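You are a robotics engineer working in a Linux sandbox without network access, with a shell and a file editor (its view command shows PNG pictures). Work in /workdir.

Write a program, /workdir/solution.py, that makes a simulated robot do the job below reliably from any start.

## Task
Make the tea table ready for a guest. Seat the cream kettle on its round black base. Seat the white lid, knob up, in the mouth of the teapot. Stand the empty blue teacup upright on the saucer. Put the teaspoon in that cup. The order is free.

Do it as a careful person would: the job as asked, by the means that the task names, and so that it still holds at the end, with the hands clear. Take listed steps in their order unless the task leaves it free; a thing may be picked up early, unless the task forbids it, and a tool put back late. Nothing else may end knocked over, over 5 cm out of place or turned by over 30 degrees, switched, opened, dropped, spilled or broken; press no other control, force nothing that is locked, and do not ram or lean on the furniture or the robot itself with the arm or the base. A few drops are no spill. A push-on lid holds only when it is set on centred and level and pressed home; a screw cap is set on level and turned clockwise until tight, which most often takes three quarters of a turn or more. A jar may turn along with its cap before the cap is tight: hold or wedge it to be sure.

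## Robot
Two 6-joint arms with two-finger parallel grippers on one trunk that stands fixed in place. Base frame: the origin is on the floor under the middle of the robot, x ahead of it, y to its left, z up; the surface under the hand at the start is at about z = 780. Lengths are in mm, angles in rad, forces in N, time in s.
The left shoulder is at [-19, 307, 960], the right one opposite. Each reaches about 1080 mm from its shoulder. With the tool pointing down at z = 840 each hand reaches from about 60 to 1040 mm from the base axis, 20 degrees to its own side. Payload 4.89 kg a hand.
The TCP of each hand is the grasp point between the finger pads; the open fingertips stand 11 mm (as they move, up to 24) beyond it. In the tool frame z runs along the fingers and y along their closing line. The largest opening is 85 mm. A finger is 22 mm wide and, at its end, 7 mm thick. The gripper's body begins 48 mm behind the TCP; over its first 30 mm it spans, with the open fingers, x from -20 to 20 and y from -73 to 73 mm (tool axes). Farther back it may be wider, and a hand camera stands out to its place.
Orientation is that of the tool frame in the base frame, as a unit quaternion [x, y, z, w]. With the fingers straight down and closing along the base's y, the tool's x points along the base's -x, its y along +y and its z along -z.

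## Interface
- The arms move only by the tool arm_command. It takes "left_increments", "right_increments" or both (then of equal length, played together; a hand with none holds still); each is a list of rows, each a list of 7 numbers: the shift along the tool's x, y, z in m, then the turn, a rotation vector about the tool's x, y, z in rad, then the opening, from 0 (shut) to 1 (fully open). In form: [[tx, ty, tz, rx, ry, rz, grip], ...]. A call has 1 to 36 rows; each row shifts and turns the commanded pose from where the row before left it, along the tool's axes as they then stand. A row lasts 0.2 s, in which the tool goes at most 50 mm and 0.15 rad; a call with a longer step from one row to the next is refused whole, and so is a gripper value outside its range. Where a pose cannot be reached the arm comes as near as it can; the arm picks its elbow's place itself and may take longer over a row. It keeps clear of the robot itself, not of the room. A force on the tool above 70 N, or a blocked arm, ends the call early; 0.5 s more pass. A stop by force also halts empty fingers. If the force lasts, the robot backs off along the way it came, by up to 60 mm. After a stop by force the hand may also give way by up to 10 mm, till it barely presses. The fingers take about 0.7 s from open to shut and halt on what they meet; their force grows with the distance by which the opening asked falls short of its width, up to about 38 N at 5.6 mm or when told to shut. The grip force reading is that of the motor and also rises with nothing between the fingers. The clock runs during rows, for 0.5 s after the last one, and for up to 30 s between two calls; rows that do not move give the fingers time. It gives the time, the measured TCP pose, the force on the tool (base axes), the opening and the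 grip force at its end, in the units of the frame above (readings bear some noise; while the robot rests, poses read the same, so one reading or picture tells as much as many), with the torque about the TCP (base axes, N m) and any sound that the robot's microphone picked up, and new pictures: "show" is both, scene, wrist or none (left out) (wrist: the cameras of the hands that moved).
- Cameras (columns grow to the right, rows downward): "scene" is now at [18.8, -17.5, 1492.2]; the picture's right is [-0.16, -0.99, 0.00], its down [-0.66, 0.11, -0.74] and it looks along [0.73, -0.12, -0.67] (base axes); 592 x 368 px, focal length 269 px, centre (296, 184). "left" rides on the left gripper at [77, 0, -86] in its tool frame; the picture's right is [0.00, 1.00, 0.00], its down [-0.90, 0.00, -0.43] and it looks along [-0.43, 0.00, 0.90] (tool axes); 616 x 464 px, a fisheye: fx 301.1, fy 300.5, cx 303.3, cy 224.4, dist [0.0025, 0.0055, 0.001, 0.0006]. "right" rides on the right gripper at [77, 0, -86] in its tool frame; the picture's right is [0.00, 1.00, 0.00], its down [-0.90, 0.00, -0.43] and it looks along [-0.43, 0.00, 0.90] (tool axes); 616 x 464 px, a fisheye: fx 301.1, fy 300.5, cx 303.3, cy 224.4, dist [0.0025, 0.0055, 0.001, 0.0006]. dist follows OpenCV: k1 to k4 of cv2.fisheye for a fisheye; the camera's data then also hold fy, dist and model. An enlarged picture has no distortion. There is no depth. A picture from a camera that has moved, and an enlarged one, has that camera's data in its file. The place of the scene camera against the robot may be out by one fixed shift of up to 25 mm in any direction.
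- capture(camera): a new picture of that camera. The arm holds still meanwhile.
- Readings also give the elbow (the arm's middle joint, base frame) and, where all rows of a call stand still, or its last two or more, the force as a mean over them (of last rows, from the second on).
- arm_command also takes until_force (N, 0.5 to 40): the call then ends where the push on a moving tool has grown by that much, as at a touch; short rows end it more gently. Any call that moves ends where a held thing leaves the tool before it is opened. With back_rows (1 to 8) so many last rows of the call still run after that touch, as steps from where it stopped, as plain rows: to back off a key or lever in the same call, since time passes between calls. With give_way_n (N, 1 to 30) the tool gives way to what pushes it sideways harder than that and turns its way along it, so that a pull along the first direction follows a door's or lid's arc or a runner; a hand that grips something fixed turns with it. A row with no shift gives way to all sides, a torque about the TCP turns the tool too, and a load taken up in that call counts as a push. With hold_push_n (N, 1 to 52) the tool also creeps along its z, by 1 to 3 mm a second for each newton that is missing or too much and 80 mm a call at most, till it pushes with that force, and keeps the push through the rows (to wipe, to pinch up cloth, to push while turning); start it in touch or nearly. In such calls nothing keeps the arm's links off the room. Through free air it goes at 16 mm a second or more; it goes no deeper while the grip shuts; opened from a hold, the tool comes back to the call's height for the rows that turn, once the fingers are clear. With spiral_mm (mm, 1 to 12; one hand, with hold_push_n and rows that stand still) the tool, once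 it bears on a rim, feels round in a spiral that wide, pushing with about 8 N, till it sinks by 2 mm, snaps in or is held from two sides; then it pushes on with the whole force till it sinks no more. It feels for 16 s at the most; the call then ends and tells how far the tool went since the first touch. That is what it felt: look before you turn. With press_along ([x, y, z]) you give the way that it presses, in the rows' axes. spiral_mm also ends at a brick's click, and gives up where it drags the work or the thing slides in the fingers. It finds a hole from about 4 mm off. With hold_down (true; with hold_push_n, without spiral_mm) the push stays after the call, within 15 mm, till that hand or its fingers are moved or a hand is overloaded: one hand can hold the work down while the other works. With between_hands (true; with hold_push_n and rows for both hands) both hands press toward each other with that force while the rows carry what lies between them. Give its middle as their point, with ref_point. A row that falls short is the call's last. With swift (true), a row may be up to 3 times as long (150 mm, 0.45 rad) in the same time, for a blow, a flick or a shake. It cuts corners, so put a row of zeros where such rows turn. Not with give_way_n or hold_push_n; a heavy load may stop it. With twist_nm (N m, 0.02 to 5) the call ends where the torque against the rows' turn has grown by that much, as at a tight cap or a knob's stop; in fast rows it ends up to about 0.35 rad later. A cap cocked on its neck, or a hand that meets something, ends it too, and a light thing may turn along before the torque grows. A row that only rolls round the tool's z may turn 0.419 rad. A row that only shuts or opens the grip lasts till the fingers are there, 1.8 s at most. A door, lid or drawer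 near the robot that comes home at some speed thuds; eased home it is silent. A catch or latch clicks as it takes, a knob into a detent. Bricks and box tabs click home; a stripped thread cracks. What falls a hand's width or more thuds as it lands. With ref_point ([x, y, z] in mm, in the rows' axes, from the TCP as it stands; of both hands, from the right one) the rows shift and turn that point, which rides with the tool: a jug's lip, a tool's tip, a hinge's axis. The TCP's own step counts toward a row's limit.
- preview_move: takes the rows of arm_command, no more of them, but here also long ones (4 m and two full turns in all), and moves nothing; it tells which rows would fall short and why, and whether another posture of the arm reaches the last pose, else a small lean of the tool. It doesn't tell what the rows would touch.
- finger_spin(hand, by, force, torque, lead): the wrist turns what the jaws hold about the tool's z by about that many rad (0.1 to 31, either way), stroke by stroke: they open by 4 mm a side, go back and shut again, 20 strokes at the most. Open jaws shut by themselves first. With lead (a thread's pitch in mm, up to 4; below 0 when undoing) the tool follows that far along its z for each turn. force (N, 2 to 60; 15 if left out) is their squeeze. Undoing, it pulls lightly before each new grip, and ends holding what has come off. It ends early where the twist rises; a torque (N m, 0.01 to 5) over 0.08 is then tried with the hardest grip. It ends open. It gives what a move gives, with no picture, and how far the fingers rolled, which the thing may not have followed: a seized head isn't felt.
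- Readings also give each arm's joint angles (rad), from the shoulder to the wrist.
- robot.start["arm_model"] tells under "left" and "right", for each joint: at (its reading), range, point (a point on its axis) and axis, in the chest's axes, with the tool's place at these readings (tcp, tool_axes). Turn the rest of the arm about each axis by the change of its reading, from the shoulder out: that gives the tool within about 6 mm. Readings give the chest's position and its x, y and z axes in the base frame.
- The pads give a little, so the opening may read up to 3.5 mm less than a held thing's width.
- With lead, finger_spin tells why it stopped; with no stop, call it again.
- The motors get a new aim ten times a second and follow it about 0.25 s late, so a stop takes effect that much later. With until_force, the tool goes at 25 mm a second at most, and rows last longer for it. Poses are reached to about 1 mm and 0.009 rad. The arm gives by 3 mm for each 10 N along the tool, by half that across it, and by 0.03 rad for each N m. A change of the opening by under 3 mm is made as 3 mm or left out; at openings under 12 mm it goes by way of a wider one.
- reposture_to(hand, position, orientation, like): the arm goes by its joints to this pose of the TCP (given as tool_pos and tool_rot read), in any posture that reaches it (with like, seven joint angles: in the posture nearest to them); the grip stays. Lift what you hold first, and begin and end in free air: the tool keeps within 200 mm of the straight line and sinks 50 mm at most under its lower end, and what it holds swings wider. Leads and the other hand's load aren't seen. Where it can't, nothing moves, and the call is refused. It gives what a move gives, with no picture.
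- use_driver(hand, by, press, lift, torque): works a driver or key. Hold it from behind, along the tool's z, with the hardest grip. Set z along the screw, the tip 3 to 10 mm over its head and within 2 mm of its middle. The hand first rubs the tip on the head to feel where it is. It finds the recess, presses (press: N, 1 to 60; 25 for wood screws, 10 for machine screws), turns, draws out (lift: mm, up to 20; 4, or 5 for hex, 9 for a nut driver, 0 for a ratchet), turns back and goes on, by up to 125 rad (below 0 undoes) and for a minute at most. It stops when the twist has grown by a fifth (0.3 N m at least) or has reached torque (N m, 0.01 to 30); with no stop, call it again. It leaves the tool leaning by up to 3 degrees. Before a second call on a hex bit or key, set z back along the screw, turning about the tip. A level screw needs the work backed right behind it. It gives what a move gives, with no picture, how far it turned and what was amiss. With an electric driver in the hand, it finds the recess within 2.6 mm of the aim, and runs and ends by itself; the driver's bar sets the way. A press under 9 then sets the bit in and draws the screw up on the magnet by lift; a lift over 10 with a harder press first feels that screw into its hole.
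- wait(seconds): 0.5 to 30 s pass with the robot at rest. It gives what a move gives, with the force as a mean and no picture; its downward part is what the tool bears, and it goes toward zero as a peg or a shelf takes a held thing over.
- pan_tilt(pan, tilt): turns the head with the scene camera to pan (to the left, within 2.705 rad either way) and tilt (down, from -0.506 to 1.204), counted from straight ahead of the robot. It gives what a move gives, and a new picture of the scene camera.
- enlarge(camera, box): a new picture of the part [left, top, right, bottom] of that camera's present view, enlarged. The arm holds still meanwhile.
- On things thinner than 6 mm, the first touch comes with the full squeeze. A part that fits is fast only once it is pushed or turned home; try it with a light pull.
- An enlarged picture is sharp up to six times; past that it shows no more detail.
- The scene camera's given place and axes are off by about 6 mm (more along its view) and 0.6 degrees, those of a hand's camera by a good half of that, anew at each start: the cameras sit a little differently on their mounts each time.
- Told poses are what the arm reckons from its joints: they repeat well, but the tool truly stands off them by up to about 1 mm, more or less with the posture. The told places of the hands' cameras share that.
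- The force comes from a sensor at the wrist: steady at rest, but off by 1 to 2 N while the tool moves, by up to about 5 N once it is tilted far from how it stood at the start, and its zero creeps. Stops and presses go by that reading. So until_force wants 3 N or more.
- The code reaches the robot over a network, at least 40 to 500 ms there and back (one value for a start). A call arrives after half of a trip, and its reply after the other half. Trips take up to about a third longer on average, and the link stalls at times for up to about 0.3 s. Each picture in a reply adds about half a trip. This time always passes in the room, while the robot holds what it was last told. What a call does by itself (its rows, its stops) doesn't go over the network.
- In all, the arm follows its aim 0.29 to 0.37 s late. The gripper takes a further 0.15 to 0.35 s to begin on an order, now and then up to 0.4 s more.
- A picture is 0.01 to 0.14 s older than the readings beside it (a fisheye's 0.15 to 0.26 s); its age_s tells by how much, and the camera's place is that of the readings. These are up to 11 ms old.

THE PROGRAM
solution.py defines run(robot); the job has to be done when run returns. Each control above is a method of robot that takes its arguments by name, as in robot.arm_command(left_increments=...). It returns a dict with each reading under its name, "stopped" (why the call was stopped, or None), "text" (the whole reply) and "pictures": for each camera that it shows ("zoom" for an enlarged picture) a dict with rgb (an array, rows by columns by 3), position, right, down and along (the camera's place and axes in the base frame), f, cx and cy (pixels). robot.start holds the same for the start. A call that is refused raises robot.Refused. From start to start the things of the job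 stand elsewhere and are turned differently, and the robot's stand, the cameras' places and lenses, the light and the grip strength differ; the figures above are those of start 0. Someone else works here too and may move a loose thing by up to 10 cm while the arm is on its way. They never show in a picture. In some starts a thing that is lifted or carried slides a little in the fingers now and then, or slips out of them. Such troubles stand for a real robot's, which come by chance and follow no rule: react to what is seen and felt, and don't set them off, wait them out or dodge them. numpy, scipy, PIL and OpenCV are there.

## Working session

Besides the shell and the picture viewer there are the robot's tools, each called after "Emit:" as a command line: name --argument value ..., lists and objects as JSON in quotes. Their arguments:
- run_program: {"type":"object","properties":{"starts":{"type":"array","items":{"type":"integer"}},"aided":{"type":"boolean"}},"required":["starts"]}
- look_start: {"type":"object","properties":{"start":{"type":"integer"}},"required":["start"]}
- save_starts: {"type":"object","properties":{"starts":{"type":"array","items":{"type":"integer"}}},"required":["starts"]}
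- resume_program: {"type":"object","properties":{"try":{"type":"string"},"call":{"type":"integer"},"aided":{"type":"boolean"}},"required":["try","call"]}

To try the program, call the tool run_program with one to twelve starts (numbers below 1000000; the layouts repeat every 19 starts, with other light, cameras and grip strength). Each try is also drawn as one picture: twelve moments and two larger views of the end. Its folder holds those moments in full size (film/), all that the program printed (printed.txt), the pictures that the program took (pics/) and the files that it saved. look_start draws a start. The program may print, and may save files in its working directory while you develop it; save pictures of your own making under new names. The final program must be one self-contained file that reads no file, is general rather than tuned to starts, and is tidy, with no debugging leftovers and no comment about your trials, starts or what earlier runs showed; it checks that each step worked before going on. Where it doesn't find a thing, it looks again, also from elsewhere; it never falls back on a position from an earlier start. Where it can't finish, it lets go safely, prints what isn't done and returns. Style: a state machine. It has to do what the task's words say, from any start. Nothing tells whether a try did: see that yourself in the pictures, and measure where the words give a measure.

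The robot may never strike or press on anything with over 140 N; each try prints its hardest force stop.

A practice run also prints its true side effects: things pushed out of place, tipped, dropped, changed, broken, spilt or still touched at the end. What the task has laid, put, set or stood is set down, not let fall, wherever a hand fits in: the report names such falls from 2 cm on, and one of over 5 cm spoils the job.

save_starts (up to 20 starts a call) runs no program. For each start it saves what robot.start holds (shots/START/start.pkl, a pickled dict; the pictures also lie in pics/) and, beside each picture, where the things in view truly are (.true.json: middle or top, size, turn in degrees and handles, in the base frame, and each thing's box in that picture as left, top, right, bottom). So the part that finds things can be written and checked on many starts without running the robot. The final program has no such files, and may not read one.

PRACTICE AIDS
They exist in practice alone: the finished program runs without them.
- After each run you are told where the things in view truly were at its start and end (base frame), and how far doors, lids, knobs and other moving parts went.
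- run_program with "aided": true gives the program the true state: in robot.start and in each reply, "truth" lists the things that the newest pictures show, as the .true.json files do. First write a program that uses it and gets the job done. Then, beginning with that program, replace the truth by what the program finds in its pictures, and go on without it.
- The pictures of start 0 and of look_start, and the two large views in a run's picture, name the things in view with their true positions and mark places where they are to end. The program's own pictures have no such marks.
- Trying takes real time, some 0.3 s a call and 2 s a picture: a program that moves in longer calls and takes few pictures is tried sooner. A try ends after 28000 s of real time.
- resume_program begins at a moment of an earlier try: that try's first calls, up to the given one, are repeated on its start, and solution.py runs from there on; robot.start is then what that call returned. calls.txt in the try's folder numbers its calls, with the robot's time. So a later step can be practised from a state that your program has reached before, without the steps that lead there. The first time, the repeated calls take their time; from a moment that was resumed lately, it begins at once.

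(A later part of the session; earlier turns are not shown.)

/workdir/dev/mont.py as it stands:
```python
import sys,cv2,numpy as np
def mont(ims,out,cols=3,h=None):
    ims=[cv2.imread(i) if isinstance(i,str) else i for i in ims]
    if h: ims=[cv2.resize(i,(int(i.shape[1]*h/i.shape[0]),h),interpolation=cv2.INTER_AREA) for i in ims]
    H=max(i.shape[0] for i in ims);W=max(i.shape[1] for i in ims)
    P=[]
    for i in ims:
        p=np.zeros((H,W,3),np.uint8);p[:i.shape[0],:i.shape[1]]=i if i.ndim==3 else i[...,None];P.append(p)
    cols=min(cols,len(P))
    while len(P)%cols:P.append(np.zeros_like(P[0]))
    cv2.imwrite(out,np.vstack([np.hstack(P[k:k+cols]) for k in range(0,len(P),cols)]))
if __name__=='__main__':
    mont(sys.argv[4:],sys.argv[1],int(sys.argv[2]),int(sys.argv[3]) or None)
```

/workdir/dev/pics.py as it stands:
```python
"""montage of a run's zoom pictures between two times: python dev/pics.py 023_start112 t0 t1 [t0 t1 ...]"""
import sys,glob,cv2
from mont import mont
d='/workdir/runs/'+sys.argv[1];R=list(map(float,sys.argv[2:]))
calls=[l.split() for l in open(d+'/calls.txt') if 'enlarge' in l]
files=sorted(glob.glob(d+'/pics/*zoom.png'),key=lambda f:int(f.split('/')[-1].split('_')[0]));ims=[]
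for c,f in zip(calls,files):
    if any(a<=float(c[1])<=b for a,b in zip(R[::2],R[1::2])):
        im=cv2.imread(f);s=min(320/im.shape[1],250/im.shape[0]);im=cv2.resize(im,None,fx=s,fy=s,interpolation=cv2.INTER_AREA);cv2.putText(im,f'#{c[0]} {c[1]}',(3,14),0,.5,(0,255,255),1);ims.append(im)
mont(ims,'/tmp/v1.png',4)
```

Emit:
run_program --starts '[310,311,312,313,314,315,316,317,318,319,320,321]'

```text
start 310: the program ran to its end; ended at 336 s after 186 calls; force stops 0; side effects: none; picture: runs/030_start310/film.png
truly, at the start (base frame, mm): kettle middle [815.0, -501.0, 938.0], turned -132.0 degrees; kettle base middle [1055.0, -253.0, 851.0], turned 18.0 degrees; teapot lid middle [766.0, -326.0, 860.0], turned 80.0 degrees; teapot middle [798.0, 28.0, 899.0], turned 161.0 degrees; floral teacup middle [644.0, -288.0, 868.0], turned 45.0 degrees; floral saucer middle [474.0, -175.0, 849.0], turned -174.0 degrees; teaspoon middle [699.0, -176.0, 847.0], turned 45.0 degrees; floral teacup middle [524.0, 58.0, 868.0], turned 45.0 degrees; milk jug middle [630.0, 136.0, 890.0], turned 45.0 degrees; kettle lid middle [835.0, -480.0, 1039.0], turned to -0.0 degrees (shut 0.0, open 82.0); Q key middle [419.0, -654.0, 841.0], slid to -0.0 (shut 0.0, open 6.0); kettle switch middle [727.0, -455.0, 862.0], turned to -0.0 degrees (shut 0.0, open 14.0); A key middle [397.0, -644.0, 833.0], slid to -0.0 (shut 0.0, open 6.0); W key middle [404.0, -669.0, 841.0], slid to -0.0 (shut 0.0, open 6.0); Z key middle [375.0, -633.0, 825.0], slid to -0.0 (shut 0.0, open 6.0); S key middle [382.0, -658.0, 833.0], slid to -0.0 (shut 0.0, open 6.0)
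truly, at the end (base frame, mm): kettle middle [1023.0, -253.0, 954.0], turned -180.0 degrees; kettle base middle [1055.0, -253.0, 851.0], turned 18.0 degrees; teapot lid middle [796.0, 30.0, 969.0], turned 92.0 degrees; teapot middle [798.0, 28.0, 899.0], turned 161.0 degrees; floral teacup middle [478.0, -166.0, 873.0], turned 61.0 degrees; floral saucer middle [474.0, -175.0, 849.0], turned -174.0 degrees; teaspoon middle [449.0, -200.0, 896.0], turned 46.0 degrees; floral teacup middle [916.0, -637.0, 1448.0], turned -136.0 degrees; floral teacup middle [524.0, 58.0, 868.0], turned 45.0 degrees; milk jug middle [630.0, 136.0, 890.0], turned 45.0 degrees; tea tin middle [805.0, -745.0, 1471.0], turned -134.0 degrees
truly, parts that move: kettle lid turns from 0 (shut) to 82 (open) degrees: -0 at the start, -0 to -0 on the way, -0 at the end; Q key slides from 0 (shut) to 6 (open) mm: -0 at the start, -0 to -0 on the way, -0 at the end; kettle switch turns from 0 (shut) to 14 (open) degrees: -0 at the start, -0 to -0 on the way, 0 at the end; A key slides from 0 (shut) to 6 (open) mm: -0 at the start, -0 to -0 on the way, -0 at the end; W key slides from 0 (shut) to 6 (open) mm: -0 at the start, -0 to -0 on the way, -0 at the end; Z key slides from 0 (shut) to 6 (open) mm: -0 at the start, -0 to -0 on the way, -0 at the end; S key slides from 0 (shut) to 6 (open) mm: -0 at the start, -0 to -0 on the way, -0 at the end; E key slides from 0 (shut) to 6 (open) mm: -0 at the start, -0 to -0 on the way, -0 at the end

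start 311: the program ran to its end; ended at 343 s after 169 calls; force stops 0; side effects: none; picture: runs/030_start311/film.png
truly, at the start (base frame, mm): kettle middle [1046.0, 268.0, 938.0], turned -167.0 degrees; kettle base middle [1062.0, 598.0, 851.0], turned -105.0 degrees; teapot lid middle [832.0, 318.0, 860.0], turned -104.0 degrees; teapot middle [854.0, 601.0, 899.0], turned -95.0 degrees; floral teacup middle [691.0, 237.0, 868.0], turned 115.0 degrees; floral saucer middle [447.0, 269.0, 849.0], turned 63.0 degrees; teaspoon middle [618.0, 443.0, 847.0], turned -180.0 degrees; floral teacup middle [308.0, 462.0, 868.0], turned 90.0 degrees; milk jug middle [328.0, 591.0, 890.0], turned 90.0 degrees
truly, at the end (base frame, mm): kettle middle [1039.0, 576.0, 954.0], turned -135.0 degrees; kettle base middle [1062.0, 598.0, 851.0], turned -105.0 degrees; teapot lid middle [854.0, 597.0, 969.0], turned -63.0 degrees; teapot middle [854.0, 601.0, 899.0], turned -94.0 degrees; floral teacup middle [441.0, 280.0, 873.0], turned 122.0 degrees; floral saucer middle [447.0, 269.0, 849.0], turned 63.0 degrees; teaspoon middle [481.0, 271.0, 896.0], turned -178.0 degrees
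truly, parts that move: kettle lid turns from 0 (shut) to 82 (open) degrees: -0 at the start, -0 to -0 on the way, -0 at the end; kettle switch turns from 0 (shut) to 14 (open) degrees: -0 at the start, -0 to -0 on the way, 0 at the end; Q key slides from 0 (shut) to 6 (open) mm: -0 at the start, -0 to -0 on the way, -0 at the end; A key slides from 0 (shut) to 6 (open) mm: -0 at the start, -0 to -0 on the way, -0 at the end; W key slides from 0 (shut) to 6 (open) mm: -0 at the start, -0 to -0 on the way, -0 at the end; Z key slides from 0 (shut) to 6 (open) mm: -0 at the start, -0 to -0 on the way, -0 at the end; S key slides from 0 (shut) to 6 (open) mm: -0 at the start, -0 to -0 on the way, -0 at the end; X key slides from 0 (shut) to 6 (open) mm: -0 at the start, -0 to -0 on the way, -0 at the end

start 312: the program ran to its end; ended at 455 s after 244 calls; force stops 0; side effects: none; picture: runs/030_start312/film.png
truly, at the start (base frame, mm): kettle middle [876.0, -549.0, 938.0], turned 59.0 degrees; kettle base middle [1090.0, -304.0, 851.0], turned -177.0 degrees; teapot lid middle [830.0, -233.0, 860.0], turned 164.0 degrees; teapot middle [923.0, -67.0, 899.0], turned -45.0 degrees; floral teacup middle [621.0, -338.0, 868.0], turned -77.0 degrees; floral saucer middle [653.0, -65.0, 849.0], turned -124.0 degrees; teaspoon middle [795.0, -138.0, 847.0], turned 45.0 degrees; floral teacup middle [620.0, 97.0, 868.0], turned 45.0 degrees; milk jug middle [726.0, 174.0, 890.0], turned 45.0 degrees; kettle lid middle [861.0, -572.0, 1039.0], turned to -0.0 degrees (shut 0.0, open 82.0)
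truly, at the end (base frame, mm): kettle middle [1059.0, -296.0, 954.0], turned 164.0 degrees; kettle base middle [1090.0, -304.0, 851.0], turned -177.0 degrees; teapot lid middle [926.0, -71.0, 969.0], turned 164.0 degrees; teapot middle [923.0, -67.0, 899.0], turned -45.0 degrees; floral teacup middle [656.0, -77.0, 873.0], turned -77.0 degrees; floral saucer middle [653.0, -65.0, 849.0], turned -124.0 degrees; teaspoon middle [627.0, -87.0, 896.0], turned 41.0 degrees; floral teacup middle [916.0, -637.0, 1448.0], turned -136.0 degrees; floral teacup middle [620.0, 97.0, 868.0], turned 45.0 degrees; tea tin middle [805.0, -745.0, 1471.0], turned -134.0 degrees
truly, parts that move: kettle lid turns from 0 (shut) to 82 (open) degrees: -0 at the start, -0 to -0 on the way, -0 at the end; kettle switch turns from 0 (shut) to 14 (open) degrees: -0 at the start, -0 to -0 on the way, 0 at the end; Q key slides from 0 (shut) to 6 (open) mm: -0 at the start, -0 to -0 on the way, -0 at the end; A key slides from 0 (shut) to 6 (open) mm: -0 at the start, -0 to -0 on the way, -0 at the end; Z key slides from 0 (shut) to 6 (open) mm: -0 at the start, -0 to -0 on the way, -0 at the end; W key slides from 0 (shut) to 6 (open) mm: -0 at the start, -0 to -0 on the way, -0 at the end; S key slides from 0 (shut) to 6 (open) mm: -0 at the start, -0 to -0 on the way, -0 at the end; X key slides from 0 (shut) to 6 (open) mm: -0 at the start, -0 to -0 on the way, -0 at the end
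grasp: the fingers missed the cup
grasp: a move was cut short (stopped in row 7 (right hand): the held thing left the tool; the commanded pose is now the measured one)
carry: a move was cut short (stopped in row 3 (right hand): the force on the tool changed by as much as was asked; the commanded pose now lies on the row's line, as far along as the tool got)

start 313: the program ran to its end; ended at 386 s after 183 calls; force stops 0; side effects: none; picture: runs/030_start313/film.png
truly, at the start (base frame, mm): kettle middle [873.0, -472.0, 938.0], turned 43.0 degrees; kettle base middle [1100.0, -289.0, 851.0], turned -45.0 degrees; teapot lid middle [885.0, -235.0, 860.0], turned 137.0 degrees; teapot middle [938.0, -63.0, 899.0], turned 129.0 degrees; floral teacup middle [599.0, -263.0, 868.0], turned -40.0 degrees; floral saucer middle [427.0, -115.0, 849.0], turned 85.0 degrees; teaspoon middle [715.0, -173.0, 847.0], turned -145.0 degrees; floral teacup middle [612.0, 89.0, 868.0], turned 45.0 degrees; kettle lid middle [853.0, -490.0, 1039.0], turned to -0.0 degrees (shut 0.0, open 82.0); milk jug middle [718.0, 166.0, 890.0], turned 45.0 degrees; Q key middle [419.0, -654.0, 841.0], slid to -0.0 (shut 0.0, open 6.0); A key middle [397.0, -644.0, 833.0], slid to -0.0 (shut 0.0, open 6.0); W key middle [404.0, -669.0, 841.0], slid to -0.0 (shut 0.0, open 6.0); Z key middle [375.0, -633.0, 825.0], slid to -0.0 (shut 0.0, open 6.0); S key middle [382.0, -658.0, 833.0], slid to -0.0 (shut 0.0, open 6.0); E key middle [389.0, -684.0, 841.0], slid to -0.0 (shut 0.0, open 6.0)
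truly, at the end (base frame, mm): kettle middle [1068.0, -280.0, 954.0], turned 165.0 degrees; kettle base middle [1100.0, -289.0, 851.0], turned -45.0 degrees; teapot lid middle [935.0, -57.0, 969.0], turned 148.0 degrees; teapot middle [938.0, -63.0, 899.0], turned 129.0 degrees; floral teacup middle [436.0, -120.0, 873.0], turned -32.0 degrees; floral saucer middle [427.0, -115.0, 849.0], turned 85.0 degrees; teaspoon middle [456.0, -97.0, 896.0], turned -151.0 degrees; floral teacup middle [916.0, -637.0, 1448.0], turned -136.0 degrees; floral teacup middle [612.0, 89.0, 868.0], turned 45.0 degrees; tea tin middle [805.0, -745.0, 1471.0], turned -134.0 degrees
truly, parts that move: kettle lid turns from 0 (shut) to 82 (open) degrees: -0 at the start, -0 to -0 on the way, -0 at the end; Q key slides from 0 (shut) to 6 (open) mm: -0 at the start, -0 to -0 on the way, -0 at the end; A key slides from 0 (shut) to 6 (open) mm: -0 at the start, -0 to -0 on the way, -0 at the end; W key slides from 0 (shut) to 6 (open) mm: -0 at the start, -0 to -0 on the way, -0 at the end; Z key slides from 0 (shut) to 6 (open) mm: -0 at the start, -0 to -0 on the way, -0 at the end; S key slides from 0 (shut) to 6 (open) mm: -0 at the start, -0 to -0 on the way, -0 at the end; E key slides from 0 (shut) to 6 (open) mm: -0 at the start, -0 to -0 on the way, -0 at the end; X key slides from 0 (shut) to 6 (open) mm: -0 at the start, -0 to -0 on the way, -0 at the end

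start 314: the program ran to its end; ended at 287 s after 166 calls; force stops 0; side effects: none; picture: runs/030_start314/film.png
truly, at the start (base frame, mm): kettle middle [905.0, -604.0, 938.0], turned 131.0 degrees; kettle base middle [1061.0, -280.0, 851.0], turned -147.0 degrees; teapot lid middle [778.0, -422.0, 860.0], turned 110.0 degrees; teapot middle [885.0, -85.0, 899.0], turned -171.0 degrees; floral teacup middle [648.0, -360.0, 868.0], turned -44.0 degrees; floral saucer middle [529.0, -204.0, 849.0], turned 111.0 degrees; teaspoon middle [704.0, -181.0, 847.0], turned -35.0 degrees; floral teacup middle [511.0, -12.0, 868.0], turned 45.0 degrees; milk jug middle [617.0, 65.0, 890.0], turned 45.0 degrees
truly, at the end (base frame, mm): kettle middle [1031.0, -272.0, 954.0], turned 165.0 degrees; kettle base middle [1061.0, -280.0, 851.0], turned -147.0 degrees; teapot lid middle [884.0, -86.0, 969.0], turned 118.0 degrees; teapot middle [885.0, -85.0, 899.0], turned -171.0 degrees; floral teacup middle [536.0, -212.0, 873.0], turned -46.0 degrees; floral saucer middle [529.0, -204.0, 849.0], turned 111.0 degrees; teaspoon middle [505.0, -179.0, 896.0], turned -47.0 degrees; floral teacup middle [916.0, -637.0, 1448.0], turned -136.0 degrees; milk jug middle [617.0, 65.0, 890.0], turned 45.0 degrees; tea tin middle [805.0, -745.0, 1471.0], turned -134.0 degrees; floral teacup middle [511.0, -12.0, 868.0], turned 45.0 degrees
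truly, parts that move: kettle lid turns from 0 (shut) to 82 (open) degrees: -0 at the start, -0 to -0 on the way, -0 at the end; kettle switch turns from 0 (shut) to 14 (open) degrees: -0 at the start, -0 to -0 on the way, 0 at the end; Q key slides from 0 (shut) to 6 (open) mm: -0 at the start, -0 to -0 on the way, -0 at the end; A key slides from 0 (shut) to 6 (open) mm: -0 at the start, -0 to -0 on the way, -0 at the end; Z key slides from 0 (shut) to 6 (open) mm: -0 at the start, -0 to -0 on the way, -0 at the end; W key slides from 0 (shut) to 6 (open) mm: -0 at the start, -0 to -0 on the way, -0 at the end; S key slides from 0 (shut) to 6 (open) mm: -0 at the start, -0 to -0 on the way, -0 at the end; X key slides from 0 (shut) to 6 (open) mm: -0 at the start, -0 to -0 on the way, -0 at the end

start 315: the program ran to its end; ended at 441 s after 231 calls; force stops 0; side effects: none; picture: runs/030_start315/film.png
truly, at the start (base frame, mm): kettle middle [983.0, -530.0, 938.0], turned 168.0 degrees; kettle base middle [1138.0, -337.0, 851.0], turned 51.0 degrees; teapot lid middle [901.0, -277.0, 860.0], turned 13.0 degrees; teapot middle [930.0, -61.0, 899.0], turned -45.0 degrees; floral teacup middle [752.0, -329.0, 868.0], turned 8.0 degrees; floral saucer middle [489.0, -47.0, 849.0], turned 67.0 degrees; teaspoon middle [820.0, -139.0, 847.0], turned 167.0 degrees; floral teacup middle [627.0, 104.0, 868.0], turned 45.0 degrees; milk jug middle [733.0, 181.0, 890.0], turned 45.0 degrees
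truly, at the end (base frame, mm): kettle middle [1107.0, -329.0, 954.0], turned 164.0 degrees; kettle base middle [1138.0, -337.0, 851.0], turned 51.0 degrees; teapot lid middle [934.0, -63.0, 969.0], turned 14.0 degrees; teapot middle [930.0, -61.0, 899.0], turned -45.0 degrees; floral teacup middle [499.0, -43.0, 873.0], turned 16.0 degrees; floral saucer middle [489.0, -47.0, 849.0], turned 67.0 degrees; teaspoon middle [790.0, -81.0, 847.0], turned 171.0 degrees; floral teacup middle [916.0, -637.0, 1448.0], turned -136.0 degrees; floral teacup middle [627.0, 104.0, 868.0], turned 45.0 degrees; tea tin middle [805.0, -745.0, 1471.0], turned -134.0 degrees
truly, parts that move: kettle lid turns from 0 (shut) to 82 (open) degrees: -0 at the start, -0 to -0 on the way, -0 at the end; kettle switch turns from 0 (shut) to 14 (open) degrees: -0 at the start, -0 to -0 on the way, 0 at the end; Q key slides from 0 (shut) to 6 (open) mm: -0 at the start, -0 to -0 on the way, -0 at the end; A key slides from 0 (shut) to 6 (open) mm: -0 at the start, -0 to -0 on the way, -0 at the end
grasp: the fingers missed the spoon
look: no grip on the spoon is within reach
look: no grip on the spoon is within reach
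look: no grip on the spoon is within reach
look: no grip on the spoon is within reach
look: no grip on the spoon is within reach
look: no grip on the spoon is within reach
look: no grip on the spoon is within reach
look: no grip on the spoon is within reach
look: no grip on the spoon is within reach
look: no grip on the spoon is within reach
look: no grip on the spoon is within reach
look: no grip on the spoon is within reach
look: no grip on the spoon is within reach
look: no grip on the spoon is within reach
Not done: the spoon in the cup.

start 316: the program ran to its end; ended at 491 s after 266 calls; force stops 0; side effects: none; picture: runs/030_start316/film.png
truly, at the start (base frame, mm): kettle middle [904.0, -597.0, 938.0], turned 45.0 degrees; kettle base middle [1018.0, -351.0, 851.0], turned 117.0 degrees; teapot lid middle [776.0, -509.0, 860.0], turned 144.0 degrees; teapot middle [889.0, -37.0, 899.0], turned 129.0 degrees; floral teacup middle [598.0, -346.0, 868.0], turned -54.0 degrees; floral saucer middle [486.0, -202.0, 849.0], turned 122.0 degrees; teaspoon middle [834.0, -237.0, 847.0], turned -133.0 degrees; floral teacup middle [511.0, -12.0, 868.0], turned 45.0 degrees; milk jug middle [617.0, 65.0, 890.0], turned 45.0 degrees; Q key middle [419.0, -654.0, 841.0], slid to -0.0 (shut 0.0, open 6.0); W key middle [404.0, -669.0, 841.0], slid to -0.0 (shut 0.0, open 6.0); A key middle [397.0, -644.0, 833.0], slid to -0.0 (shut 0.0, open 6.0); E key middle [389.0, -684.0, 841.0], slid to -0.0 (shut 0.0, open 6.0); S key middle [382.0, -658.0, 833.0], slid to -0.0 (shut 0.0, open 6.0); Z key middle [375.0, -633.0, 825.0], slid to -0.0 (shut 0.0, open 6.0); D key middle [368.0, -673.0, 833.0], slid to -0.0 (shut 0.0, open 6.0)
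truly, at the end (base frame, mm): kettle middle [990.0, -335.0, 954.0], turned 149.0 degrees; kettle base middle [1018.0, -351.0, 851.0], turned 117.0 degrees; teapot lid middle [889.0, -35.0, 969.0], turned 157.0 degrees; teapot middle [889.0, -37.0, 899.0], turned 129.0 degrees; floral teacup middle [493.0, -211.0, 873.0], turned -51.0 degrees; floral saucer middle [486.0, -202.0, 849.0], turned 122.0 degrees; teaspoon middle [939.0, -242.0, 847.0], turned -97.0 degrees; floral teacup middle [916.0, -637.0, 1448.0], turned -136.0 degrees; milk jug middle [617.0, 65.0, 890.0], turned 45.0 degrees; kettle lid middle [1013.0, -350.0, 1055.0], turned to -0.0 degrees (shut 0.0, open 82.0); tea tin middle [805.0, -745.0, 1471.0], turned -134.0 degrees; floral teacup middle [511.0, -12.0, 868.0], turned 45.0 degrees
truly, parts that move: Q key slides from 0 (shut) to 6 (open) mm: -0 at the start, -0 to -0 on the way, -0 at the end; W key slides from 0 (shut) to 6 (open) mm: -0 at the start, -0 to -0 on the way, -0 at the end; A key slides from 0 (shut) to 6 (open) mm: -0 at the start, -0 to -0 on the way, -0 at the end; E key slides from 0 (shut) to 6 (open) mm: -0 at the start, -0 to -0 on the way, -0 at the end; S key slides from 0 (shut) to 6 (open) mm: -0 at the start, -0 to -0 on the way, -0 at the end; Z key slides from 0 (shut) to 6 (open) mm: -0 at the start, -0 to -0 on the way, -0 at the end; D key slides from 0 (shut) to 6 (open) mm: -0 at the start, -0 to -0 on the way, -0 at the end; R key slides from 0 (shut) to 6 (open) mm: -0 at the start, -0 to -0 on the way, -0 at the end
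grasp: the fingers missed the spoon
grasp: the fingers missed the spoon
grasp: the fingers missed the spoon
look: no grip on the spoon is within reach
look: no grip on the spoon is within reach
look: no grip on the spoon is within reach
look: no grip on the spoon is within reach
look: no grip on the spoon is within reach
look: no grip on the spoon is within reach
look: no grip on the spoon is within reach
look: no grip on the spoon is within reach
look: no grip on the spoon is within reach
look: no grip on the spoon is within reach
look: no grip on the spoon is within reach
look: no grip on the spoon is within reach
Not done: the spoon in the cup.

start 317: the program ran to its end; ended at 322 s after 171 calls; force stops 0; side effects: none; picture: runs/030_start317/film.png
truly, at the start (base frame, mm): kettle middle [937.0, -563.0, 938.0], turned -178.0 degrees; kettle base middle [1101.0, -316.0, 851.0], turned 111.0 degrees; teapot lid middle [789.0, -417.0, 860.0], turned 119.0 degrees; teapot middle [900.0, -52.0, 899.0], turned 130.0 degrees; floral teacup middle [629.0, -351.0, 868.0], turned -63.0 degrees; floral saucer middle [519.0, -154.0, 849.0], turned -12.0 degrees; teaspoon middle [862.0, -222.0, 847.0], turned -12.0 degrees; floral teacup middle [568.0, 45.0, 868.0], turned 45.0 degrees; milk jug middle [674.0, 122.0, 890.0], turned 45.0 degrees; Q key middle [419.0, -654.0, 841.0], slid to -0.0 (shut 0.0, open 6.0); A key middle [397.0, -644.0, 833.0], slid to -0.0 (shut 0.0, open 6.0); Z key middle [375.0, -633.0, 825.0], slid to -0.0 (shut 0.0, open 6.0); W key middle [404.0, -669.0, 841.0], slid to -0.0 (shut 0.0, open 6.0); S key middle [382.0, -658.0, 833.0], slid to -0.0 (shut 0.0, open 6.0); X key middle [360.0, -648.0, 825.0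], slid to -0.0 (shut 0.0, open 6.0); E key middle [389.0, -684.0, 841.0], slid to -0.0 (shut 0.0, open 6.0)
truly, at the end (base frame, mm): kettle middle [1068.0, -318.0, 954.0], turned -180.0 degrees; kettle base middle [1101.0, -316.0, 851.0], turned 111.0 degrees; teapot lid middle [898.0, -48.0, 969.0], turned 129.0 degrees; teapot middle [900.0, -52.0, 899.0], turned 130.0 degrees; floral teacup middle [523.0, -164.0, 873.0], turned -61.0 degrees; floral saucer middle [519.0, -154.0, 849.0], turned -12.0 degrees; teaspoon middle [486.0, -142.0, 896.0], turned -20.0 degrees; floral teacup middle [916.0, -637.0, 1448.0], turned -136.0 degrees; floral teacup middle [568.0, 45.0, 868.0], turned 45.0 degrees; tea tin middle [805.0, -745.0, 1471.0], turned -134.0 degrees; milk jug middle [674.0, 122.0, 890.0], turned 45.0 degrees
truly, parts that move: Q key slides from 0 (shut) to 6 (open) mm: -0 at the start, -0 to -0 on the way, -0 at the end; A key slides from 0 (shut) to 6 (open) mm: -0 at the start, -0 to -0 on the way, -0 at the end; Z key slides from 0 (shut) to 6 (open) mm: -0 at the start, -0 to -0 on the way, -0 at the end; W key slides from 0 (shut) to 6 (open) mm: -0 at the start, -0 to -0 on the way, -0 at the end; S key slides from 0 (shut) to 6 (open) mm: -0 at the start, -0 to -0 on the way, -0 at the end; X key slides from 0 (shut) to 6 (open) mm: -0 at the start, -0 to -0 on the way, -0 at the end; E key slides from 0 (shut) to 6 (open) mm: -0 at the start, -0 to -0 on the way, -0 at the end; D key slides from 0 (shut) to 6 (open) mm: -0 at the start, -0 to -0 on the way, -0 at the end

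start 318: the program ran to its end; ended at 459 s after 234 calls; force stops 0; side effects: none; picture: runs/030_start318/film.png
truly, at the start (base frame, mm): kettle middle [908.0, -547.0, 938.0], turned -37.0 degrees; kettle base middle [1123.0, -328.0, 851.0], turned -27.0 degrees; teapot lid middle [846.0, -312.0, 860.0], turned 99.0 degrees; teapot middle [907.0, -84.0, 899.0], turned -45.0 degrees; floral teacup middle [652.0, -262.0, 868.0], turned -46.0 degrees; floral saucer middle [513.0, -66.0, 849.0], turned -110.0 degrees; teaspoon middle [722.0, 20.0, 847.0], turned 21.0 degrees; floral teacup middle [604.0, 80.0, 868.0], turned 45.0 degrees; milk jug middle [710.0, 158.0, 890.0], turned 45.0 degrees
truly, at the end (base frame, mm): kettle middle [1092.0, -319.0, 954.0], turned 165.0 degrees; kettle base middle [1123.0, -328.0, 851.0], turned -27.0 degrees; teapot lid middle [911.0, -86.0, 969.0], turned 101.0 degrees; teapot middle [907.0, -84.0, 899.0], turned -45.0 degrees; floral teacup middle [519.0, -75.0, 873.0], turned -47.0 degrees; floral saucer middle [513.0, -66.0, 849.0], turned -110.0 degrees; teaspoon middle [486.0, -89.0, 896.0], turned 42.0 degrees; floral teacup middle [916.0, -637.0, 1448.0], turned -136.0 degrees; floral teacup middle [604.0, 80.0, 868.0], turned 45.0 degrees; tea tin middle [805.0, -745.0, 1471.0], turned -134.0 degrees
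truly, parts that move: kettle lid turns from 0 (shut) to 82 (open) degrees: -0 at the start, -0 to -0 on the way, -0 at the end; kettle switch turns from 0 (shut) to 14 (open) degrees: -0 at the start, -0 to -0 on the way, 0 at the end
grasp: the fingers missed the spoon
grasp: the fingers missed the lid

start 319: the program ran to its end; ended at 449 s after 227 calls; force stops 0; side effects: none; picture: runs/030_start319/film.png
truly, at the start (base frame, mm): kettle middle [905.0, -558.0, 938.0], turned -70.0 degrees; kettle base middle [1090.0, -280.0, 851.0], turned -48.0 degrees; teapot lid middle [780.0, -394.0, 860.0], turned -144.0 degrees; teapot middle [917.0, -39.0, 899.0], turned -41.0 degrees; floral teacup middle [678.0, -317.0, 868.0], turned 57.0 degrees; floral saucer middle [419.0, -85.0, 849.0], turned -108.0 degrees; teaspoon middle [643.0, -194.0, 847.0], turned -142.0 degrees; floral teacup middle [599.0, 75.0, 868.0], turned 45.0 degrees; kettle lid middle [896.0, -531.0, 1039.0], turned to -0.0 degrees (shut 0.0, open 82.0); Q key middle [419.0, -654.0, 841.0], slid to -0.0 (shut 0.0, open 6.0); W key middle [404.0, -669.0, 841.0], slid to -0.0 (shut 0.0, open 6.0); A key middle [397.0, -644.0, 833.0], slid to -0.0 (shut 0.0, open 6.0); S key middle [382.0, -658.0, 833.0], slid to -0.0 (shut 0.0, open 6.0); E key middle [389.0, -684.0, 841.0], slid to -0.0 (shut 0.0, open 6.0); Z key middle [375.0, -633.0, 825.0], slid to -0.0 (shut 0.0, open 6.0); kettle switch middle [822.0, -613.0, 862.0], turned to -0.0 degrees (shut 0.0, open 14.0)
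truly, at the end (base frame, mm): kettle middle [1058.0, -273.0, 954.0], turned 165.0 degrees; kettle base middle [1090.0, -280.0, 851.0], turned -48.0 degrees; teapot lid middle [920.0, -41.0, 969.0], turned -144.0 degrees; teapot middle [917.0, -39.0, 899.0], turned -41.0 degrees; floral teacup middle [424.0, -75.0, 873.0], turned 63.0 degrees; floral saucer middle [419.0, -85.0, 849.0], turned -108.0 degrees; teaspoon middle [450.0, -74.0, 897.0], turned -165.0 degrees; floral teacup middle [916.0, -637.0, 1448.0], turned -136.0 degrees; floral teacup middle [599.0, 75.0, 868.0], turned 45.0 degrees; tea tin middle [805.0, -745.0, 1471.0], turned -134.0 degrees; milk jug middle [705.0, 153.0, 890.0], turned 45.0 degrees
truly, parts that move: kettle lid turns from 0 (shut) to 82 (open) degrees: -0 at the start, -0 to -0 on the way, -0 at the end; Q key slides from 0 (shut) to 6 (open) mm: -0 at the start, -0 to -0 on the way, -0 at the end; W key slides from 0 (shut) to 6 (open) mm: -0 at the start, -0 to -0 on the way, -0 at the end; A key slides from 0 (shut) to 6 (open) mm: -0 at the start, -0 to -0 on the way, -0 at the end; S key slides from 0 (shut) to 6 (open) mm: -0 at the start, -0 to -0 on the way, -0 at the end; E key slides from 0 (shut) to 6 (open) mm: -0 at the start, -0 to -0 on the way, -0 at the end; Z key slides from 0 (shut) to 6 (open) mm: -0 at the start, -0 to -0 on the way, -0 at the end; kettle switch turns from 0 (shut) to 14 (open) degrees: -0 at the start, -0 to -0 on the way, 0 at the end
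carry: the kettle has slid in the fingers

start 320: the program ran to its end; ended at 442 s after 221 calls; force stops 0; side effects: none; picture: runs/030_start320/film.png
truly, at the start (base frame, mm): kettle middle [861.0, -500.0, 938.0], turned -35.0 degrees; kettle base middle [1115.0, -274.0, 851.0], turned 110.0 degrees; teapot lid middle [800.0, -233.0, 860.0], turned -21.0 degrees; teapot middle [806.0, -6.0, 899.0], turned -54.0 degrees; floral teacup middle [595.0, -298.0, 868.0], turned 94.0 degrees; floral saucer middle [602.0, -74.0, 849.0], turned 136.0 degrees; teaspoon middle [701.0, -178.0, 847.0], turned 45.0 degrees; floral teacup middle [526.0, 56.0, 868.0], turned 45.0 degrees; milk jug middle [632.0, 134.0, 890.0], turned 45.0 degrees; kettle lid middle [838.0, -483.0, 1039.0], turned to -0.0 degrees (shut 0.0, open 82.0); Q key middle [419.0, -654.0, 841.0], slid to -0.0 (shut 0.0, open 6.0); A key middle [397.0, -643.0, 833.0], slid to -0.0 (shut 0.0, open 6.0); W key middle [404.0, -669.0, 841.0], slid to -0.0 (shut 0.0, open 6.0); Z key middle [375.0, -633.0, 825.0], slid to -0.0 (shut 0.0, open 6.0); S key middle [383.0, -658.0, 833.0], slid to -0.0 (shut 0.0, open 6.0); E key middle [390.0, -684.0, 841.0], slid to -0.0 (shut 0.0, open 6.0)
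truly, at the end (base frame, mm): kettle middle [1084.0, -266.0, 954.0], turned 165.0 degrees; kettle base middle [1115.0, -274.0, 851.0], turned 110.0 degrees; teapot lid middle [808.0, -9.0, 969.0], turned -21.0 degrees; teapot middle [806.0, -6.0, 899.0], turned -54.0 degrees; floral teacup middle [599.0, -65.0, 873.0], turned 92.0 degrees; floral saucer middle [602.0, -74.0, 849.0], turned 136.0 degrees; teaspoon middle [578.0, -102.0, 896.0], turned 50.0 degrees; yellow floral tea towel middle [383.0, 495.0, 1441.0], its own corners [[303.0, 527.0, 1331.0], [425.0, 439.0, 1323.0], [442.0, 448.0, 1336.0], [343.0, 542.0, 1327.0]], 18% lying open; floral teacup middle [916.0, -637.0, 1448.0], turned -136.0 degrees; floral teacup middle [526.0, 56.0, 868.0], turned 45.0 degrees; milk jug middle [632.0, 134.0, 890.0], turned 45.0 degrees; tea tin middle [805.0, -745.0, 1471.0], turned -134.0 degrees
truly, parts that move: kettle lid turns from 0 (shut) to 82 (open) degrees: -0 at the start, -0 to -0 on the way, -0 at the end; Q key slides from 0 (shut) to 6 (open) mm: -0 at the start, -0 to -0 on the way, -0 at the end; A key slides from 0 (shut) to 6 (open) mm: -0 at the start, -0 to -0 on the way, -0 at the end; W key slides from 0 (shut) to 6 (open) mm: -0 at the start, -0 to -0 on the way, -0 at the end; Z key slides from 0 (shut) to 6 (open) mm: -0 at the start, -0 to -0 on the way, -0 at the end; S key slides from 0 (shut) to 6 (open) mm: -0 at the start, -0 to -0 on the way, -0 at the end; E key slides from 0 (shut) to 6 (open) mm: -0 at the start, -0 to -0 on the way, -0 at the end; kettle switch turns from 0 (shut) to 14 (open) degrees: -0 at the start, -0 to -0 on the way, 0 at the end
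grasp: the fingers missed the cup
turn: the fingers caught on something as they left

start 321: the program ran to its end; ended at 433 s after 199 calls; force stops 0; side effects: none; picture: runs/030_start321/film.png
truly, at the start (base frame, mm): kettle middle [972.0, -550.0, 938.0], turned 43.0 degrees; kettle base middle [1117.0, -294.0, 851.0], turned -127.0 degrees; teapot lid middle [906.0, -243.0, 860.0], turned -12.0 degrees; teapot middle [961.0, -82.0, 899.0], turned 135.0 degrees; floral teacup middle [650.0, -338.0, 868.0], turned -149.0 degrees; floral saucer middle [548.0, -203.0, 849.0], turned -56.0 degrees; teaspoon middle [672.0, -39.0, 847.0], turned 127.0 degrees; floral teacup middle [603.0, 80.0, 868.0], turned 45.0 degrees; milk jug middle [709.0, 157.0, 890.0], turned 45.0 degrees; kettle lid middle [951.0, -569.0, 1039.0], turned to -0.0 degrees (shut 0.0, open 82.0); Q key middle [419.0, -654.0, 841.0], slid to -0.0 (shut 0.0, open 6.0); A key middle [397.0, -643.0, 833.0], slid to -0.0 (shut 0.0, open 6.0); W key middle [404.0, -669.0, 841.0], slid to -0.0 (shut 0.0, open 6.0); Z key middle [375.0, -633.0, 825.0], slid to -0.0 (shut 0.0, open 6.0); S key middle [383.0, -658.0, 833.0], slid to -0.0 (shut 0.0, open 6.0); E key middle [390.0, -684.0, 841.0], slid to -0.0 (shut 0.0, open 6.0)
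truly, at the end (base frame, mm): kettle middle [1089.0, -288.0, 954.0], turned 164.0 degrees; kettle base middle [1117.0, -294.0, 851.0], turned -127.0 degrees; teapot lid middle [958.0, -80.0, 969.0], turned -13.0 degrees; teapot middle [961.0, -82.0, 899.0], turned 136.0 degrees; floral teacup middle [538.0, -208.0, 873.0], turned -150.0 degrees; floral saucer middle [548.0, -203.0, 849.0], turned -56.0 degrees; teaspoon middle [573.0, -225.0, 896.0], turned 137.0 degrees; floral teacup middle [916.0, -637.0, 1448.0], turned -136.0 degrees; floral teacup middle [603.0, 80.0, 868.0], turned 45.0 degrees; tea tin middle [805.0, -745.0, 1471.0], turned -134.0 degrees
truly, parts that move: kettle lid turns from 0 (shut) to 82 (open) degrees: -0 at the start, -0 to -0 on the way, -0 at the end; Q key slides from 0 (shut) to 6 (open) mm: -0 at the start, -0 to -0 on the way, -0 at the end; A key slides from 0 (shut) to 6 (open) mm: -0 at the start, -0 to -0 on the way, -0 at the end; W key slides from 0 (shut) to 6 (open) mm: -0 at the start, -0 to -0 on the way, -0 at the end; Z key slides from 0 (shut) to 6 (open) mm: -0 at the start, -0 to -0 on the way, -0 at the end; S key slides from 0 (shut) to 6 (open) mm: -0 at the start, -0 to -0 on the way, -0 at the end; E key slides from 0 (shut) to 6 (open) mm: -0 at the start, -0 to -0 on the way, -0 at the end; X key slides from 0 (shut) to 6 (open) mm: -0 at the start, -0 to -0 on the way, -0 at the end
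lift_over: a move was cut short (stopped in row 8 (right hand): the force on the tool changed by as much as was asked; the commanded pose now lies on the row's line, as far along as the tool got)
```

```bash
cd /workdir; cd dev; python pics.py 030_start315 105 165; cp /tmp/v1.png /tmp/a.png; python pics.py 030_start316 90 185; cp /tmp/v1.png /tmp/b.png; python -c "
import cv2,numpy as np
cv2.imwrite('/tmp/v1.png',np.vstack([cv2.imread(f)[:,:1000] for f in ('/tmp/a.png','/tmp/b.png')]))"; for s in 315 316; do awk '$2>80' ../runs/030_start$s/calls.txt | awk '/enlarge/{printf "E%s ",$2} /arm_command/{printf "a"} /repost/{printf "R"}' | cut -c1-700; echo; done
```

```text
aE83.1 aE87.4 aaaE96.1 aaaE105.5 aE110.1 aE114.8 aaE122.1 aaaaaaaE140.5 aE145.2 aE150.8 aE155.5 aE162.0 aE166.5 aaE173.7 aaaaaE186.4 aE190.0 aE195.2 aaaaaaE211.3 aE216.5 aE221.7 aaRaE237.4 aaaaE252.7 aE265.2 aaaaaE276.6 aaaRaE299.1 aE304.0 aE308.7 aE315.3 aE320.0 aE325.6 aE330.4 aE336.1 aE340.8 aE346.5 aE351.2 aE356.9 aE361.7 aE367.4 aE372.2 aE377.8 aE382.6 aE388.2 aE392.9 aE398.6 aE403.3 aE409.1 aE413.8 aE419.5 aE424.2 aE428.3 aE433.4 aE438.0 a

aE81.6 aaaE90.2 aE94.5 aE98.8 aaE105.2 aaaaaE120.0 aE124.3 aaE130.7 aaaaaaaE146.6 aE151.2 aaE157.8 aaaaaaaE174.4 aE179.3 aaE186.9 aaaE196.4 aE201.2 aE205.9 aaaaaaaaE222.8 aE228.0 aE232.6 aaE242.7 aaaaaaaaaE284.0 aE288.5 aaRaE302.1 aaaaaE317.4 aE329.2 aaaaaE339.4 aaaRaE359.6 aE363.5 aE368.2 aE373.1 aE377.9 aE382.9 aE387.7 aE392.6 aE397.4 aE402.4 aE407.2 aE412.3 aE417.3 aE422.2 aE427.1 aE432.0 aE437.0 aE442.0 aE447.0 aE452.0 aE456.9 aE461.8 aE466.9 aE471.8 aE476.8 aE479.6 aE484.0 aE488.2 a
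```

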